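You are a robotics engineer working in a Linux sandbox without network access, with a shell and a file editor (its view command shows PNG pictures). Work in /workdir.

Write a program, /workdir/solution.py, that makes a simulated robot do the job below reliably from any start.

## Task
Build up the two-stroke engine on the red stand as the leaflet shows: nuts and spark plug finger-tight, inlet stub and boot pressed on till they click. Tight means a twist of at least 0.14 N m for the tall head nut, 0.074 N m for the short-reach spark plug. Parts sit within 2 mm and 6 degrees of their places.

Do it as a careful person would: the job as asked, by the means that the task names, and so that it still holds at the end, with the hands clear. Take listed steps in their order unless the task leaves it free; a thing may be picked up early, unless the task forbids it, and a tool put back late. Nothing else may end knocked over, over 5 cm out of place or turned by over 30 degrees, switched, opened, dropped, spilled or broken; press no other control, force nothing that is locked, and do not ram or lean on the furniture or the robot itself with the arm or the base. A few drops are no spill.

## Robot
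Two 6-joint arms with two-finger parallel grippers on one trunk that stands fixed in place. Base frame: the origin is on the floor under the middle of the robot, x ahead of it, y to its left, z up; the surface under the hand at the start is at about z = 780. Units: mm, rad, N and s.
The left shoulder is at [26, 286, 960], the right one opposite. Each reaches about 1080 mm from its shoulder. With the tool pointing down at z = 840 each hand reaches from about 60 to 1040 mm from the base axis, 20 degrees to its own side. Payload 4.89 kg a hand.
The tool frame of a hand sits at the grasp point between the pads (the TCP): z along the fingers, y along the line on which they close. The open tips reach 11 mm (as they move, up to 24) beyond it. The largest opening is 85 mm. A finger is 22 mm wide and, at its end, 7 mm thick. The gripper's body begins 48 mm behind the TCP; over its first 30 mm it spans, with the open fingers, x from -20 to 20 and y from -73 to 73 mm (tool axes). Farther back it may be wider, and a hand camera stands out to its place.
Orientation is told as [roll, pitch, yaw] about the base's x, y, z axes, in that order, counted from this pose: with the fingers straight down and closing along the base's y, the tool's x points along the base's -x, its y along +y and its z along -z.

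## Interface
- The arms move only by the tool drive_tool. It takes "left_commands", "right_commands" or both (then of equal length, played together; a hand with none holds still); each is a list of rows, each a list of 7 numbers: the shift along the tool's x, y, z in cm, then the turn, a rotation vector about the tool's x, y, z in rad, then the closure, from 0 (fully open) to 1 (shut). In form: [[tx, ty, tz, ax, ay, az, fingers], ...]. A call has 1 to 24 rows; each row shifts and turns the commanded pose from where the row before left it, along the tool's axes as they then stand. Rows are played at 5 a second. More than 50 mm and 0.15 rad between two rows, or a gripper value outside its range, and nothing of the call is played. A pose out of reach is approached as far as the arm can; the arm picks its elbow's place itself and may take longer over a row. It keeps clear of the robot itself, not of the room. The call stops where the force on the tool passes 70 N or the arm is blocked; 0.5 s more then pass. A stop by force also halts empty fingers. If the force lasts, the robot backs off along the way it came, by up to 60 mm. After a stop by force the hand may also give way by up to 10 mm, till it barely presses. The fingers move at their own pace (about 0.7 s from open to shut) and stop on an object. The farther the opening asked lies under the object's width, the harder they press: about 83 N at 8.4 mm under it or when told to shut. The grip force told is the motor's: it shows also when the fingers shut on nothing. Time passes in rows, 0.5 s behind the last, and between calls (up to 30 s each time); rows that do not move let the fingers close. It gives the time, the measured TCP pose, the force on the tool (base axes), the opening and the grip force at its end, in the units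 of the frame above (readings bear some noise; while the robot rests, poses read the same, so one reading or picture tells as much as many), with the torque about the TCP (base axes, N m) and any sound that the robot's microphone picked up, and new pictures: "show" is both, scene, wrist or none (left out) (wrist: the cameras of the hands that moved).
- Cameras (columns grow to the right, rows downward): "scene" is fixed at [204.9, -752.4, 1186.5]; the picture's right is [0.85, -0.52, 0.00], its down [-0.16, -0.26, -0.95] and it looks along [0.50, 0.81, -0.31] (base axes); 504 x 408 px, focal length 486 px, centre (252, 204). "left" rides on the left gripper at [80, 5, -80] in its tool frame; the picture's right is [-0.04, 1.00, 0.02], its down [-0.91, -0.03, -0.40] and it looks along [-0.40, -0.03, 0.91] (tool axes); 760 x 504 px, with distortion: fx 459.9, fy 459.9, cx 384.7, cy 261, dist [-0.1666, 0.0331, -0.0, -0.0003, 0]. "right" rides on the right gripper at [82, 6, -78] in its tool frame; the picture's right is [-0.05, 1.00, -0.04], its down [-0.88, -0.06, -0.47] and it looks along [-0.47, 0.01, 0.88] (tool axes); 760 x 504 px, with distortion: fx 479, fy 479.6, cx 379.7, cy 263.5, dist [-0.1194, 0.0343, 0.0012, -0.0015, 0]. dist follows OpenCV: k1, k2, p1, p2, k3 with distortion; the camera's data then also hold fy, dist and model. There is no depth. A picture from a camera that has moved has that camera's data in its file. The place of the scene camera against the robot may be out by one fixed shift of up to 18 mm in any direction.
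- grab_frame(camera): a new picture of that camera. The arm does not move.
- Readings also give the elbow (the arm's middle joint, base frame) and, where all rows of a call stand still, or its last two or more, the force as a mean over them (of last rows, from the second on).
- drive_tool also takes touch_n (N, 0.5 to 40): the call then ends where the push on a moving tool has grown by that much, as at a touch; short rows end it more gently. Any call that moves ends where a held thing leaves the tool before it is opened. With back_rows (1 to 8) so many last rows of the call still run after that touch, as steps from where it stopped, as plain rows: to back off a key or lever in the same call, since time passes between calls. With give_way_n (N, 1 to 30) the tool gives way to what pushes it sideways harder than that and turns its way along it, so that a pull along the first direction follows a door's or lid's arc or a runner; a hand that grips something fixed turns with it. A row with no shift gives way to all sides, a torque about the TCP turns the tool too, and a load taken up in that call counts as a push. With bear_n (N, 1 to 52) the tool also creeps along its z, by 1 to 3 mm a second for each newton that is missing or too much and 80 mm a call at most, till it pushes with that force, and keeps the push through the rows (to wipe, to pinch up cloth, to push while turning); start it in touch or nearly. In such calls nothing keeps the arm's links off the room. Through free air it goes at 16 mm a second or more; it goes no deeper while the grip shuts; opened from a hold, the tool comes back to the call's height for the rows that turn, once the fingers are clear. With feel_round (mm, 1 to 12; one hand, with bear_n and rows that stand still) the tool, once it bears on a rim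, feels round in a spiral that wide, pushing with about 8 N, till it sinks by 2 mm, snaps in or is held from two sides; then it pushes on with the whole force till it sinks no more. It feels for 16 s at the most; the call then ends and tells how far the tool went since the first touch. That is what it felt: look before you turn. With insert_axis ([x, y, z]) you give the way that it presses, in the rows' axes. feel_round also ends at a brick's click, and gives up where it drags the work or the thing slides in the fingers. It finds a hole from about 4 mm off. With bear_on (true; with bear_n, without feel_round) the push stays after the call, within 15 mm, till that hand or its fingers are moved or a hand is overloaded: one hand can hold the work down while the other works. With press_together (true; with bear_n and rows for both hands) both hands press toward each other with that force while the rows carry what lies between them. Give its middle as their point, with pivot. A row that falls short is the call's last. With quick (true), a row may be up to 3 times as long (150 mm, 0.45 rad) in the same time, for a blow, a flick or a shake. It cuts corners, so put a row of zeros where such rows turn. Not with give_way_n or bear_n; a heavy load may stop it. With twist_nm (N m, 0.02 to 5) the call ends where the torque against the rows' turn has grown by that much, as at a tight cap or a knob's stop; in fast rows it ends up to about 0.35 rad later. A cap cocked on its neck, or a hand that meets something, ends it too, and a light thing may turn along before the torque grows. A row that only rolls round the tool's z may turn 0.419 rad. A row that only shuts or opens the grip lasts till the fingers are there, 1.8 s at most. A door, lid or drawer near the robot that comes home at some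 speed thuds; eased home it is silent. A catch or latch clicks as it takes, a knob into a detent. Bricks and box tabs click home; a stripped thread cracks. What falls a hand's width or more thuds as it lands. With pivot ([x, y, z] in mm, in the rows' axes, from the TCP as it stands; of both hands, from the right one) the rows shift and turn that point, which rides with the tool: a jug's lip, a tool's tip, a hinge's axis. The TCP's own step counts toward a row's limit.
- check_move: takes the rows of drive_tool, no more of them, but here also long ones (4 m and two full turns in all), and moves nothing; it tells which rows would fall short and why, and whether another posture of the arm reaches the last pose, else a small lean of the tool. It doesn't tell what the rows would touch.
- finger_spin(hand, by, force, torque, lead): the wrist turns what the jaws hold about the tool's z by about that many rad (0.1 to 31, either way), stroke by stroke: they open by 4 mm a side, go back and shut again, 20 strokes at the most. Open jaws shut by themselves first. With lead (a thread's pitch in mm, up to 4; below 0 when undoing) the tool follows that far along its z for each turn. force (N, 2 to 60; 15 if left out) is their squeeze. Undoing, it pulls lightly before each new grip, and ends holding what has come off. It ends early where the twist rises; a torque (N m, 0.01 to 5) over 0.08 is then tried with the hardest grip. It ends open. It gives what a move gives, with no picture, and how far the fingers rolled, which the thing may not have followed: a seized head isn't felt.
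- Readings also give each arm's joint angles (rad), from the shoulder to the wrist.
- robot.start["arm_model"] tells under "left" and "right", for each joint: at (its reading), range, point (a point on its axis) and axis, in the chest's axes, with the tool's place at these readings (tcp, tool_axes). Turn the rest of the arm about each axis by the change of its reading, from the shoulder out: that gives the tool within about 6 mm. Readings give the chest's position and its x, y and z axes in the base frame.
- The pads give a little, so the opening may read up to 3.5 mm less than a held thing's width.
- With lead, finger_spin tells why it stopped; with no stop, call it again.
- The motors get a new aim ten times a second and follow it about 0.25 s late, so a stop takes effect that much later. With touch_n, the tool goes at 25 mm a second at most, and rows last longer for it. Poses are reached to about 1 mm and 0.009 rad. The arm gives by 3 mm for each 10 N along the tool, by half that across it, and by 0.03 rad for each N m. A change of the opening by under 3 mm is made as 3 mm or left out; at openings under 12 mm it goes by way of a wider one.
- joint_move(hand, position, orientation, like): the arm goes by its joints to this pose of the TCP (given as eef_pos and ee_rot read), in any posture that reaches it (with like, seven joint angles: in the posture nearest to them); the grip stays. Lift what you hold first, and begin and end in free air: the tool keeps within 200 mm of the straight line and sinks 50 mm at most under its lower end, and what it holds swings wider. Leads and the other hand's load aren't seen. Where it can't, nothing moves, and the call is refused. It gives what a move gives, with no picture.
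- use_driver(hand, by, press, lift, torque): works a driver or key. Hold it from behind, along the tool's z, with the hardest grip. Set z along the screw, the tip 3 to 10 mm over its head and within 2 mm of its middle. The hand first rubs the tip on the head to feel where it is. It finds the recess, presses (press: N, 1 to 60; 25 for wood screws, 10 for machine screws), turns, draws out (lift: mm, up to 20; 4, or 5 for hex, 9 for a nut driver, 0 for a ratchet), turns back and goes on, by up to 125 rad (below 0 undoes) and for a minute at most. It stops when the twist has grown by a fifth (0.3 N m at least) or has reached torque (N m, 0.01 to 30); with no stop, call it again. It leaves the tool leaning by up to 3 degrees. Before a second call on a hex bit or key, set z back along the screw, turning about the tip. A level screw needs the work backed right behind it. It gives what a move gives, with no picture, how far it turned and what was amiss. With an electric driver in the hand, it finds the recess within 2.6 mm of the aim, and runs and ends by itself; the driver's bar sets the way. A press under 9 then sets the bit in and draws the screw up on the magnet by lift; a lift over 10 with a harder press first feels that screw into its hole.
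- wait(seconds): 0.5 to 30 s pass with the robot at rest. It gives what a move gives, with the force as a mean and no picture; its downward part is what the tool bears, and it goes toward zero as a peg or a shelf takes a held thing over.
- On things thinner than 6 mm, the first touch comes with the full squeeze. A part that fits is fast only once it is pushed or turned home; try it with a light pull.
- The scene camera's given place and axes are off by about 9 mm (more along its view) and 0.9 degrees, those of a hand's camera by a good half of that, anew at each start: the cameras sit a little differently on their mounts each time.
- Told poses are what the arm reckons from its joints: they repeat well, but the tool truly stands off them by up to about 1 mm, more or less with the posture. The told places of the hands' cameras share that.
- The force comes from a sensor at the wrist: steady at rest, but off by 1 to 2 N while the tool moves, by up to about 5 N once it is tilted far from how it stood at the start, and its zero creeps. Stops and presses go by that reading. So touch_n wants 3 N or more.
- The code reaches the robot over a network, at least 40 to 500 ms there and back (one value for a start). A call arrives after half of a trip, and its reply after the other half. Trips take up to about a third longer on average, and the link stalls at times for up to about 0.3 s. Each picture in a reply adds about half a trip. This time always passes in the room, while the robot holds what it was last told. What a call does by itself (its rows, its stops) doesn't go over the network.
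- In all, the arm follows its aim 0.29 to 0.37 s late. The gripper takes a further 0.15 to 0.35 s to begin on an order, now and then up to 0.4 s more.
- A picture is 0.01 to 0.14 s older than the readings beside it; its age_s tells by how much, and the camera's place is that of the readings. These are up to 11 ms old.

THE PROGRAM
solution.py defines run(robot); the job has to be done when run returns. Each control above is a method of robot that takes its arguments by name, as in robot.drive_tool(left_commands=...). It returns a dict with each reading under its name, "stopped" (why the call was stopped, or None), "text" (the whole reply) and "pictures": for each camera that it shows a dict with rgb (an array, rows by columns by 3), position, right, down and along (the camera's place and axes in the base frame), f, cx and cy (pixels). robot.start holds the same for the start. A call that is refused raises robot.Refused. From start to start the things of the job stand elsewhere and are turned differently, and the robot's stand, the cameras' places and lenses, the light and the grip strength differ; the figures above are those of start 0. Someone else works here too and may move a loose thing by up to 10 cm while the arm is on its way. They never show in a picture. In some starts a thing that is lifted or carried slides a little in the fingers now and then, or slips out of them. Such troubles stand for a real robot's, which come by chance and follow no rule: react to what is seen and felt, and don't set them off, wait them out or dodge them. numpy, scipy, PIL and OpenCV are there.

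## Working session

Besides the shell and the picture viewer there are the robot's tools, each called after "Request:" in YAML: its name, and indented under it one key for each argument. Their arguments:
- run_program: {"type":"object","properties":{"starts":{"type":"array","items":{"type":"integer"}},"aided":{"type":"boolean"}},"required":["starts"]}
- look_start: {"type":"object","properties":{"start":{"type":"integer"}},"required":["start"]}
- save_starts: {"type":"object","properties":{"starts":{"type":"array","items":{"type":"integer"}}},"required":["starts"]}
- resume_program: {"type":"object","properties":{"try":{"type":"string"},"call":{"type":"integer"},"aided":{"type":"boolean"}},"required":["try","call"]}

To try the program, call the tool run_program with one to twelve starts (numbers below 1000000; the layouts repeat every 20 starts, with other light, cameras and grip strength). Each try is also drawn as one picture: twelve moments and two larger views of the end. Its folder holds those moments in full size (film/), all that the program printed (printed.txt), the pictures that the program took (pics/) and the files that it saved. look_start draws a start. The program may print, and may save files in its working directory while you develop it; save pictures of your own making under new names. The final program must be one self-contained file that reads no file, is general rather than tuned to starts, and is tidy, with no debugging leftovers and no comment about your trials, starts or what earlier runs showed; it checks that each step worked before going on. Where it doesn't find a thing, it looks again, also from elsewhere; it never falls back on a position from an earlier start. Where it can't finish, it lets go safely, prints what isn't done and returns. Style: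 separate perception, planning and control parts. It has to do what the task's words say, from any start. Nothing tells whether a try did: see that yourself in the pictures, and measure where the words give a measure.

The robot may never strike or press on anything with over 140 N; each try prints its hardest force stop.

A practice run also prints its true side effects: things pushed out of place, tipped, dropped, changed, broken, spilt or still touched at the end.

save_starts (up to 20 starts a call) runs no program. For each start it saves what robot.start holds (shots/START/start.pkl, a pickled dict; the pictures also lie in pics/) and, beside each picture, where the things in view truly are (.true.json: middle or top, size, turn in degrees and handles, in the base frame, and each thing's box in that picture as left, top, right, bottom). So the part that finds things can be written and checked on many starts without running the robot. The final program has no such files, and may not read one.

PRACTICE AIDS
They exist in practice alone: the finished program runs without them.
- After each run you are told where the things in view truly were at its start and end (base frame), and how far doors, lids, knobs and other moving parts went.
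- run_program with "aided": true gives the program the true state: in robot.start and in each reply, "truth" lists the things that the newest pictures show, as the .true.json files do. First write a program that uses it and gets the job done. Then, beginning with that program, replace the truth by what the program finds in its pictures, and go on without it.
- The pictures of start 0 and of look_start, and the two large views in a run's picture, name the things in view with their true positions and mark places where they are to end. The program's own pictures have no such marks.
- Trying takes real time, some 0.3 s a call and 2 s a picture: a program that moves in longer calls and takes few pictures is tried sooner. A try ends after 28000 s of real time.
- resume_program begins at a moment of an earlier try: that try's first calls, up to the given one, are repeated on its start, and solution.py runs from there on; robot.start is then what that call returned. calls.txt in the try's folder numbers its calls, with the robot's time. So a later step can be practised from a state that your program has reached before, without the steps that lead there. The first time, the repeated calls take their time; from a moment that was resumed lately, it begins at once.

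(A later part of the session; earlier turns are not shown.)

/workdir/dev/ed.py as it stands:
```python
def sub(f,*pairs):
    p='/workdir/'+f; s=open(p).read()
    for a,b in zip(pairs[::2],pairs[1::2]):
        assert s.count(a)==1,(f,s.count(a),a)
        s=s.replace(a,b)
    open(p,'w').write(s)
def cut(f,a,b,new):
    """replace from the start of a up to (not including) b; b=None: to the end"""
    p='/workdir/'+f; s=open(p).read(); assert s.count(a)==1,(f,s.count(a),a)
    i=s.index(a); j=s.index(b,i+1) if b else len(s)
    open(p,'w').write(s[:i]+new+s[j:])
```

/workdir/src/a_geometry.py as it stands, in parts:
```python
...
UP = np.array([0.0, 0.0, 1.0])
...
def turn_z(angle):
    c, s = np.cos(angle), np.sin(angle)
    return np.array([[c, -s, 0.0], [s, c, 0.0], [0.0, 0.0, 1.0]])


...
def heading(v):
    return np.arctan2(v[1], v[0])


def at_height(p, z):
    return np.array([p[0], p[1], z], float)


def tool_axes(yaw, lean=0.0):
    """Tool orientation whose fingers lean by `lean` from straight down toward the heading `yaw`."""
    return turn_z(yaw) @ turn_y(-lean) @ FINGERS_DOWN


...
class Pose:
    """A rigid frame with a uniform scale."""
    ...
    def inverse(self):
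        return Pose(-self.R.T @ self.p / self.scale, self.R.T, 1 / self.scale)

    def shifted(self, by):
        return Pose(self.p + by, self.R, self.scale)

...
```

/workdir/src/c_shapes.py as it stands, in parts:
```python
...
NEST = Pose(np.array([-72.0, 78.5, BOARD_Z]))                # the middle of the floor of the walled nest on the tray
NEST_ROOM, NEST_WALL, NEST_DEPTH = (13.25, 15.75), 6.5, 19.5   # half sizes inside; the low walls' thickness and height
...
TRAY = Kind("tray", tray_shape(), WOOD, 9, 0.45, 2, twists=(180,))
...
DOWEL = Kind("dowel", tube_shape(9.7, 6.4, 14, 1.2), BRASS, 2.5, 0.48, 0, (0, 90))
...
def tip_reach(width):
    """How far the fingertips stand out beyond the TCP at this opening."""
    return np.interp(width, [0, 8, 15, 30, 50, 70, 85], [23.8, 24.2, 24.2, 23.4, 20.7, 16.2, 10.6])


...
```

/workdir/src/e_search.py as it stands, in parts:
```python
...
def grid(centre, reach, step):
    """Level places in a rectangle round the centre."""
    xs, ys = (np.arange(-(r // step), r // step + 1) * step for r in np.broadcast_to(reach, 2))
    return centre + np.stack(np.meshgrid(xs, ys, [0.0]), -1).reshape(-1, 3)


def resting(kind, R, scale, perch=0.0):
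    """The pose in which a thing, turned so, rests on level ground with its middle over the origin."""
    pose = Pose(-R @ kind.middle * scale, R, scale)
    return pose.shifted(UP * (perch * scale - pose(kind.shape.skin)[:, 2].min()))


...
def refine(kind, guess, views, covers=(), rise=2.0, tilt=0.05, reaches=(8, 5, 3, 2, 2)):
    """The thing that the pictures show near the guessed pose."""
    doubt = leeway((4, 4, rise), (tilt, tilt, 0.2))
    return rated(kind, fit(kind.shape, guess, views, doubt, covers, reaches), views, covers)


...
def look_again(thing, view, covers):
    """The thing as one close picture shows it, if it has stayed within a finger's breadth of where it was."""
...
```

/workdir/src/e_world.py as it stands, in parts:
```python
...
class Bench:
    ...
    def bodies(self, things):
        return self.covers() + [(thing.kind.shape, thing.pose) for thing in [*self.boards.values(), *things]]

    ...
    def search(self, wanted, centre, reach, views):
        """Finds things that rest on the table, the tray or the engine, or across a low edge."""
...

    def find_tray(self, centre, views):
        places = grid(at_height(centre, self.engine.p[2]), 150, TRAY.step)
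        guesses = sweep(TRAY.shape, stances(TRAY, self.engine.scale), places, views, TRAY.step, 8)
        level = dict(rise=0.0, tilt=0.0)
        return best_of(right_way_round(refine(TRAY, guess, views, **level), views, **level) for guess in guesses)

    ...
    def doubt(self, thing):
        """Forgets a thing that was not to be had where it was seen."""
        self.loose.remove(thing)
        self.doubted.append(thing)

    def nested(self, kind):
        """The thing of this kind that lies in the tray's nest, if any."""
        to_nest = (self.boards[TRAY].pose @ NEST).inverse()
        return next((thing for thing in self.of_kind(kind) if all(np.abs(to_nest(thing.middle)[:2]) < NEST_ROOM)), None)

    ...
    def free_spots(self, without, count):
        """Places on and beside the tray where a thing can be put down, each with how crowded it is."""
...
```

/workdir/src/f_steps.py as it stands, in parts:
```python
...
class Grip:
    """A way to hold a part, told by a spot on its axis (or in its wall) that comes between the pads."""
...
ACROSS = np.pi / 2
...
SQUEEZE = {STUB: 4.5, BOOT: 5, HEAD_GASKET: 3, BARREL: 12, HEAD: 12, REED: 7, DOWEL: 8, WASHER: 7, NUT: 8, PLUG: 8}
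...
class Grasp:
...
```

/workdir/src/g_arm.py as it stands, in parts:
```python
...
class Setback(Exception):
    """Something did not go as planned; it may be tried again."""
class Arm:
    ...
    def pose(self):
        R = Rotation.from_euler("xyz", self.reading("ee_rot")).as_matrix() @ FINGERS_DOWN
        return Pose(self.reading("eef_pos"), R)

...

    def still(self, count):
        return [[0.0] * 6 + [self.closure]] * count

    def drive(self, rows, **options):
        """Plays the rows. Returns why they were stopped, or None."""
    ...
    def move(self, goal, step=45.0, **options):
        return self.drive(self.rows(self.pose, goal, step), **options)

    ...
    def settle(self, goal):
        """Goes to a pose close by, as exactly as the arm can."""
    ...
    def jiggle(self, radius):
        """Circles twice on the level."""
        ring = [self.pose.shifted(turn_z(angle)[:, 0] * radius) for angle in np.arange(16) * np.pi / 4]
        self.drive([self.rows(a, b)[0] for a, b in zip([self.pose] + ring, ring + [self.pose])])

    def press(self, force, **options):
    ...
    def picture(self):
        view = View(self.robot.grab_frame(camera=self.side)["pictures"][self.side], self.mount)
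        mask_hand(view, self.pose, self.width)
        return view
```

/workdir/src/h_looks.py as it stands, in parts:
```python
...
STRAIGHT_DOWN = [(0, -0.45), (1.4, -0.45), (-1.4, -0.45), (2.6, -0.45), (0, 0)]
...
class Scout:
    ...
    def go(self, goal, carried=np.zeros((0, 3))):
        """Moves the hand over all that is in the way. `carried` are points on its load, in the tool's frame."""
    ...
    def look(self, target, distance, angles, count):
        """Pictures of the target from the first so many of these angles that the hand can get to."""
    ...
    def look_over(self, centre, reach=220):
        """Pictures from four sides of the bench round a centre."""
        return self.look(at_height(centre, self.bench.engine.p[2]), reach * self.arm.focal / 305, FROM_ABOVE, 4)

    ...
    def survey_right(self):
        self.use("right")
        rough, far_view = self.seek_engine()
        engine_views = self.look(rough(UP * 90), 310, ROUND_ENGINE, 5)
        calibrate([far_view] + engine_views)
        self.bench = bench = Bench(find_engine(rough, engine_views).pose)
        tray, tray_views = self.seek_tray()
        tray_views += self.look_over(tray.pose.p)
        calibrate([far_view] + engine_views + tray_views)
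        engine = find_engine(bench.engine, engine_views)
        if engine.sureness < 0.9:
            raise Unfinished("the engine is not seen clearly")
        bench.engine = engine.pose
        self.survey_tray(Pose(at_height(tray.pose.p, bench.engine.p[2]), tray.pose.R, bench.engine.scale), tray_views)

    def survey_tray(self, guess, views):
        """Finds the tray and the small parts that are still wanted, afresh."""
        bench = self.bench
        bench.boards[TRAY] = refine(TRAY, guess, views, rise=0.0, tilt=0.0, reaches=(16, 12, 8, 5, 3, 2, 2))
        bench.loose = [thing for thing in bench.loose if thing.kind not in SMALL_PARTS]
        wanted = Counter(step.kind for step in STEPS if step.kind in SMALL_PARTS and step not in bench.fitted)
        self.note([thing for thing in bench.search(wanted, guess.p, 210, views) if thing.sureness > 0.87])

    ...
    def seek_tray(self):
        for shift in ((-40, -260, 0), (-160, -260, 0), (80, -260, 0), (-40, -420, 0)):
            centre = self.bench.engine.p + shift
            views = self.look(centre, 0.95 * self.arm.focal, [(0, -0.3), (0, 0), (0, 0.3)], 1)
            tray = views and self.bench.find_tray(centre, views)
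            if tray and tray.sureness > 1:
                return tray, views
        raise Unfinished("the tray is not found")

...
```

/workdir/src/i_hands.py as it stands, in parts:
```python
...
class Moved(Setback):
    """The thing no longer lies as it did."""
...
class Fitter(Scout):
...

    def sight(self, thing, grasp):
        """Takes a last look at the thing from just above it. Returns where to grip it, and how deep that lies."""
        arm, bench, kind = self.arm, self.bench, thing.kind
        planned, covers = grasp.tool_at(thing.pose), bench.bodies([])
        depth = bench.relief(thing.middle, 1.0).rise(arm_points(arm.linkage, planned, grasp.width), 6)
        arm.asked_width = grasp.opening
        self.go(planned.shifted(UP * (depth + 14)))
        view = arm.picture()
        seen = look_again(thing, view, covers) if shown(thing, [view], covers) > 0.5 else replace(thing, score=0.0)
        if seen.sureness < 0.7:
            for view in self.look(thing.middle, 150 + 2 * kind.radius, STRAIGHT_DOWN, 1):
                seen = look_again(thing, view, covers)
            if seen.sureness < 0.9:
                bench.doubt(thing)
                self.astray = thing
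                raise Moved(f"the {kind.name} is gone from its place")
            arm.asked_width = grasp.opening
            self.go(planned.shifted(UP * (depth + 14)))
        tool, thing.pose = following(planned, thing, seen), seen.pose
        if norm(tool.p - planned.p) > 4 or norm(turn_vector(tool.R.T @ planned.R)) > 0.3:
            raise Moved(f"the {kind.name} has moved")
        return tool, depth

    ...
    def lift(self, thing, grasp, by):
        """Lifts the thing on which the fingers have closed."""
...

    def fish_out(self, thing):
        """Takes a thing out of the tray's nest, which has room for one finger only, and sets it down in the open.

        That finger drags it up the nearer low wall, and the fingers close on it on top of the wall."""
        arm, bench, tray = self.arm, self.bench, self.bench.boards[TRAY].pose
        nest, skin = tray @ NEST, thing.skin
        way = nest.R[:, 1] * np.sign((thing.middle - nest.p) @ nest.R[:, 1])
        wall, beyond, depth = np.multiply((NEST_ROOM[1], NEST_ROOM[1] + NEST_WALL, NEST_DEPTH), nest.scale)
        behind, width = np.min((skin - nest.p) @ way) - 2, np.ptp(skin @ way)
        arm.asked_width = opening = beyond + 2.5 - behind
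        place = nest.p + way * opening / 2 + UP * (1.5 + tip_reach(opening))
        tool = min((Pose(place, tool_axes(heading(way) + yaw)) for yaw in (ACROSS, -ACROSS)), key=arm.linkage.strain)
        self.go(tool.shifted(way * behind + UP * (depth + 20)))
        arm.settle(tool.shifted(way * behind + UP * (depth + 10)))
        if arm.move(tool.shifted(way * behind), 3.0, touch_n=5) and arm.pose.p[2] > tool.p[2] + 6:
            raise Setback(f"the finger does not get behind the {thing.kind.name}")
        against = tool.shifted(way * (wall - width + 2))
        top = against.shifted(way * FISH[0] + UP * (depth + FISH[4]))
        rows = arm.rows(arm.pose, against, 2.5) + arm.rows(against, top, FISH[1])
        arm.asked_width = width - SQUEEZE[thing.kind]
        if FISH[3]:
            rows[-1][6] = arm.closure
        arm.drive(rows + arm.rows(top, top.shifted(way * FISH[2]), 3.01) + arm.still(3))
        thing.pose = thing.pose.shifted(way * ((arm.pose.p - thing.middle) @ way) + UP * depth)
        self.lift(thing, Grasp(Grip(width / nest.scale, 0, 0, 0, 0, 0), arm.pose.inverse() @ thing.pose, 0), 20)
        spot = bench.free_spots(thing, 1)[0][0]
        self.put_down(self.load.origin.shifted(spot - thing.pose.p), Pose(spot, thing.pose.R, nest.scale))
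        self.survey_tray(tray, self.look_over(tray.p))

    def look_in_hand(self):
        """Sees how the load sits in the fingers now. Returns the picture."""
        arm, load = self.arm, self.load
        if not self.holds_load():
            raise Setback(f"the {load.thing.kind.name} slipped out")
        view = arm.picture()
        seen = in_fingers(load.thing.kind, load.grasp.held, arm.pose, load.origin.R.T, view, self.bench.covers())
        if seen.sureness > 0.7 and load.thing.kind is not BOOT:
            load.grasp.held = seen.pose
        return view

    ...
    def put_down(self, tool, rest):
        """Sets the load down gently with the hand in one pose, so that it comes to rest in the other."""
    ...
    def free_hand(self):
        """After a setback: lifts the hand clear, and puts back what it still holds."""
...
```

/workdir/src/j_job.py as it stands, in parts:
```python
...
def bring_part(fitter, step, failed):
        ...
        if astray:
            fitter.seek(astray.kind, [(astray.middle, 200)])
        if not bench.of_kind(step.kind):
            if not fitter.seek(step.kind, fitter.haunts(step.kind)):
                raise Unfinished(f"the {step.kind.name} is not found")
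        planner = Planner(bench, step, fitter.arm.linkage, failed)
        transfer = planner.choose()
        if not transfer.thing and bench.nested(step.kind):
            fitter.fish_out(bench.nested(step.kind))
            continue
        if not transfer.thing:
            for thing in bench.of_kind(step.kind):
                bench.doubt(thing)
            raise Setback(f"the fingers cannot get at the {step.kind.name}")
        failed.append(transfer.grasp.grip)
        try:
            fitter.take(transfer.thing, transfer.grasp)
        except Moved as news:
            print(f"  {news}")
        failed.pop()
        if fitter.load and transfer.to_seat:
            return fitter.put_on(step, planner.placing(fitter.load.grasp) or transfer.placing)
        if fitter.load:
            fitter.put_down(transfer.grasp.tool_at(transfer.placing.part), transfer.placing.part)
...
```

View /workdir/v/a.png

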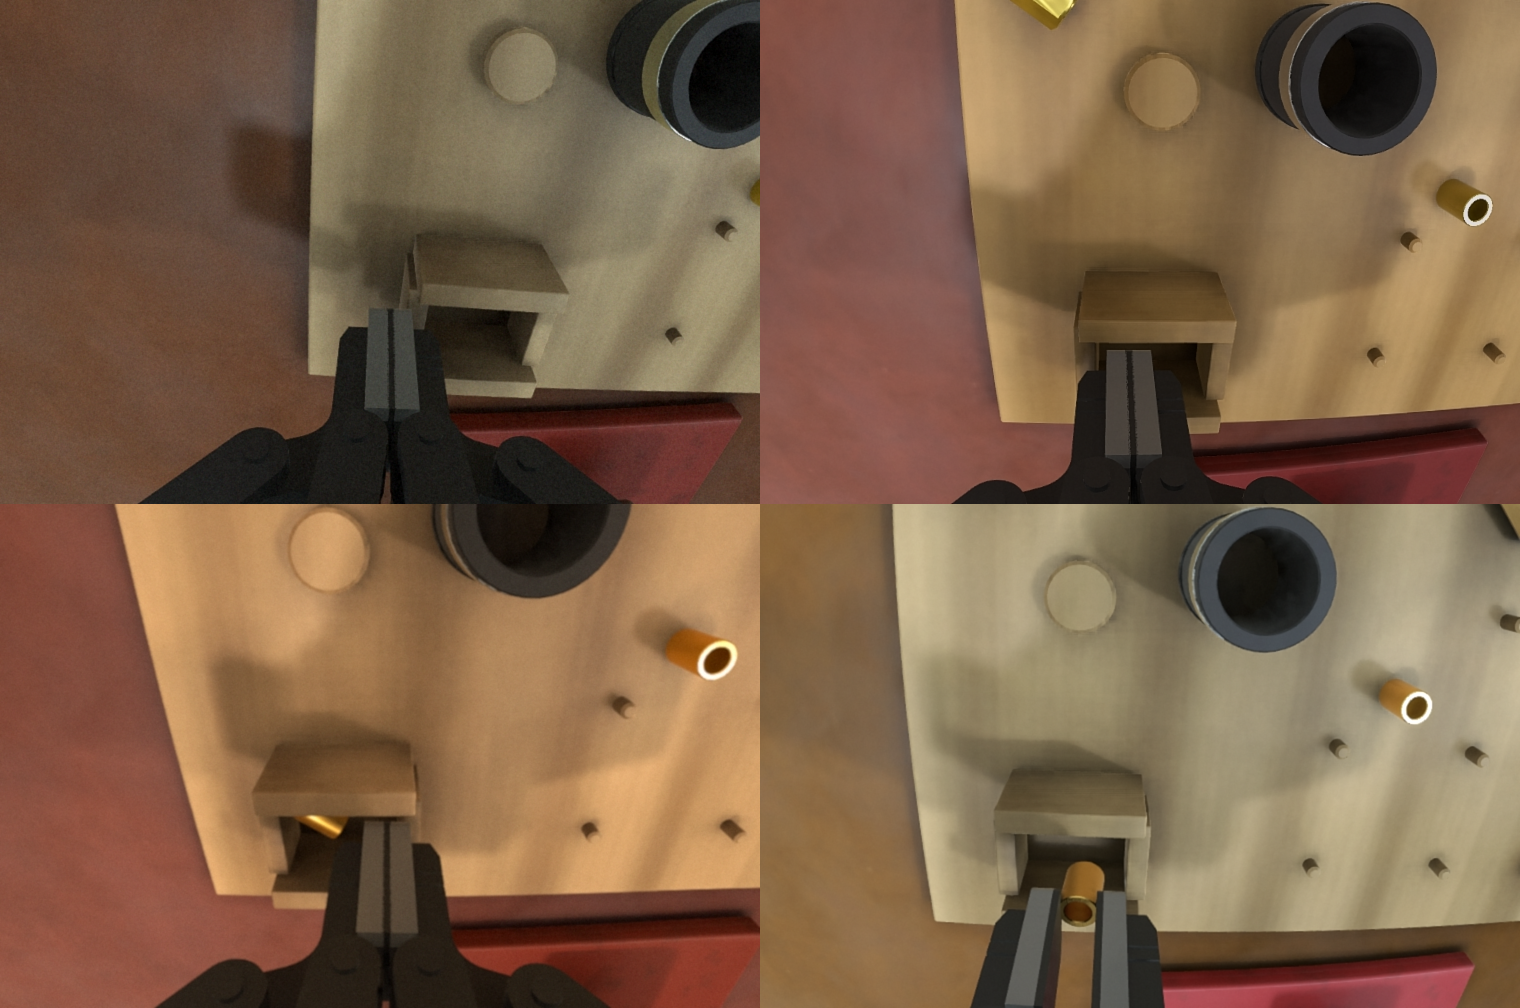

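```bash
cd /workdir && python3 - <<'E'
import sys; sys.path.insert(0,'dev')
from ed import *
cut('src/i_hands.py','    def fish_out(','    def look_in_hand','''    def fish_out(self, thing):
        """Takes a thing out of the tray's nest, which has room for one finger only, and sets it down in the open.

        That finger drags it up the nearer low wall, till the other can close on it over the wall. The tray slides
        ahead of the finger all that while, so it is first drawn back by as much."""
        arm, bench, tray = self.arm, self.bench, self.bench.boards[TRAY].pose
        thing.pose = self.confirm(thing).pose
        nest, skin = tray @ NEST, thing.skin
        way = nest.R[:, 1] * np.sign((thing.middle - nest.p) @ nest.R[:, 1])
        wall, beyond, depth = np.multiply((NEST_ROOM[1], NEST_ROOM[1] + NEST_WALL, NEST_DEPTH), nest.scale)
        behind, width, tips = np.min((skin - nest.p) @ way) - 2, np.ptp(skin @ way), np.ptp(skin[:, 2]) / 2
        arm.asked_width = opening = beyond + 2.5 - behind
        place = nest.p + way * (behind + opening / 2) + UP * (tips + tip_reach(opening))
        tool = min((Pose(place, tool_axes(heading(way) + yaw)) for yaw in (ACROSS, -ACROSS)), key=arm.linkage.strain)
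        self.go(tool.shifted(UP * (depth + 15)))
        arm.settle(tool.shifted(UP * (depth + 5)))
        if arm.move(tool, 3.0, touch_n=5) and arm.pose.p[2] > tool.p[2] + 2:
            raise Setback(f"the finger does not get behind the {thing.kind.name}")
        pace, rise = FISH[0], depth + FISH[2] - tips
        arm.move(tool.shifted(-way * pace * 8), 4.0)
        steps = [way * pace] * int((wall - width - behind + 3.5) / pace + 1) + [way * pace + UP * (tool.p[2] + rise - arm.pose.p[2]) / FISH[1]] * FISH[1]
        rows = arm.steps(steps + [way * pace] * FISH[3])
        arm.asked_width = width - SQUEEZE[thing.kind]
        arm.drive(rows + arm.steps([way * pace] * 3) + arm.still(3))
        thing.pose = thing.pose.shifted(way * ((arm.pose.p - thing.middle) @ way) + UP * rise)
        self.lift(thing, Grasp(Grip(width / nest.scale, 0, 0, 0, 0, 0), arm.pose.inverse() @ thing.pose, 0), 25)
        spot = bench.free_spots(thing, 1)[0][0]
        rest = resting(thing.kind, thing.pose.R, nest.scale).shifted(spot)
        self.put_down(self.load.origin.shifted(rest.p - thing.pose.p), rest)

''')
sub('src/i_hands.py','''            for view in self.look(thing.middle, 150 + 2 * kind.radius, STRAIGHT_DOWN, 1):
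                seen = look_again(thing, view, covers)
            if seen.sureness < 0.9:
                bench.doubt(thing)
                self.astray = thing
                raise Moved(f"the {kind.name} is gone from its place")
''','''            seen = self.confirm(thing)
''','''    def sight(self, thing, grasp):''','''    def confirm(self, thing):
        """The thing as it looks from straight above."""
        for view in self.look(thing.middle, 150 + 2 * thing.kind.radius, STRAIGHT_DOWN, 1):
            seen = look_again(thing, view, self.bench.bodies([]))
            if seen.sureness > 0.9:
                return seen
        self.bench.doubt(thing)
        self.astray = thing
        raise Moved(f"the {thing.kind.name} is gone from its place")

    def sight(self, thing, grasp):''')
sub('src/g_arm.py','''    def still(self, count):
        return [[0.0] * 6 + [self.closure]] * count
''','''    def steps(self, shifts):
        """Rows that shift the tool by so much each, in the base's axes."""
        return [[*(shift @ self.pose.R / 10), 0, 0, 0, self.closure] for shift in shifts]

    def still(self, count):
        return self.steps(np.zeros((count, 3)))
''','''        ring = [self.pose.shifted(turn_z(angle)[:, 0] * radius) for angle in np.arange(16) * np.pi / 4]
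        self.drive([self.rows(a, b)[0] for a, b in zip([self.pose] + ring, ring + [self.pose])])
''','''        ring = [turn_z(angle)[:, 0] * radius for angle in np.arange(16) * np.pi / 4]
        self.drive(self.steps(np.diff(ring, axis=0, prepend=0, append=0)))
''')
sub('src/h_looks.py','''        self.survey_tray(Pose(at_height(tray.pose.p, bench.engine.p[2]), tray.pose.R, bench.engine.scale), tray_views)

    def survey_tray(self, guess, views):
        """Finds the tray and the small parts that are still wanted, afresh."""
        bench = self.bench
        bench.boards[TRAY] = refine(TRAY, guess, views, rise=0.0, tilt=0.0, reaches=(16, 12, 8, 5, 3, 2, 2))
''','''        self.survey_tray(tray.pose.p, tray_views)

    def survey_tray(self, centre, views=None):
        """Finds the tray and the small parts that are still wanted, afresh."""
        bench, views = self.bench, views or self.look_over(centre)
        bench.boards[TRAY] = bench.find_tray(centre, 72, views)
''','bench.search(wanted, guess.p, 210, views)','bench.search(wanted, centre, 210, views)','find_tray(centre, views)','find_tray(centre, 150, views)')
sub('src/e_world.py','''    def find_tray(self, centre, views):
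        places = grid(at_height(centre, self.engine.p[2]), 150, TRAY.step)''','''    def find_tray(self, centre, reach, views):
        places = grid(at_height(centre, self.engine.p[2]), reach, TRAY.step)''')
sub('src/j_job.py','''            fitter.fish_out(bench.nested(step.kind))
            continue
''','''            try:
                fitter.fish_out(bench.nested(step.kind))
            except Setback as setback:
                print(f"  {setback}")
                fitter.free_hand()
            fitter.survey_tray(bench.boards[TRAY].pose.p)
            continue
''')
E
cat > dev/x4.py <<'E'

def true(n): print('    TRUE',[(t['name'][:4],t['centre'],t['foot_top_z']) for t in STATE.get('truth') or [] if t['name'].startswith(n)])
def _run(robot):
    global FISH
    rng=np.random.default_rng(int(sum(robot.start["left_eef_pos"])*10))
    FISH=(float(rng.choice([2.5,4.])),int(rng.choice([3,4])),float(rng.choice([1.5,2.5])),int(rng.choice([0,1])))
    f=Fitter(robot); f.survey_right(); b=f.bench; print('FISH',FISH)
    t=b.nested(DOWEL); true('holl'); print(b.boards[TRAY].pose.p,b.boards[TRAY].pose.yaw,t and (b.boards[TRAY].pose@NEST).inverse()(t.middle),t and t.pose.tilt)
    if not t: return
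    try: f.fish_out(t)
    except Setback as e: print(e); f.arm.picture(); f.free_hand()
    f.survey_tray(b.boards[TRAY].pose.p); true('holl'); print(b.boards[TRAY].pose.p,b.boards[TRAY].pose.yaw)
E
./mk.sh dev/x4.py
```

```text
(no output)
```

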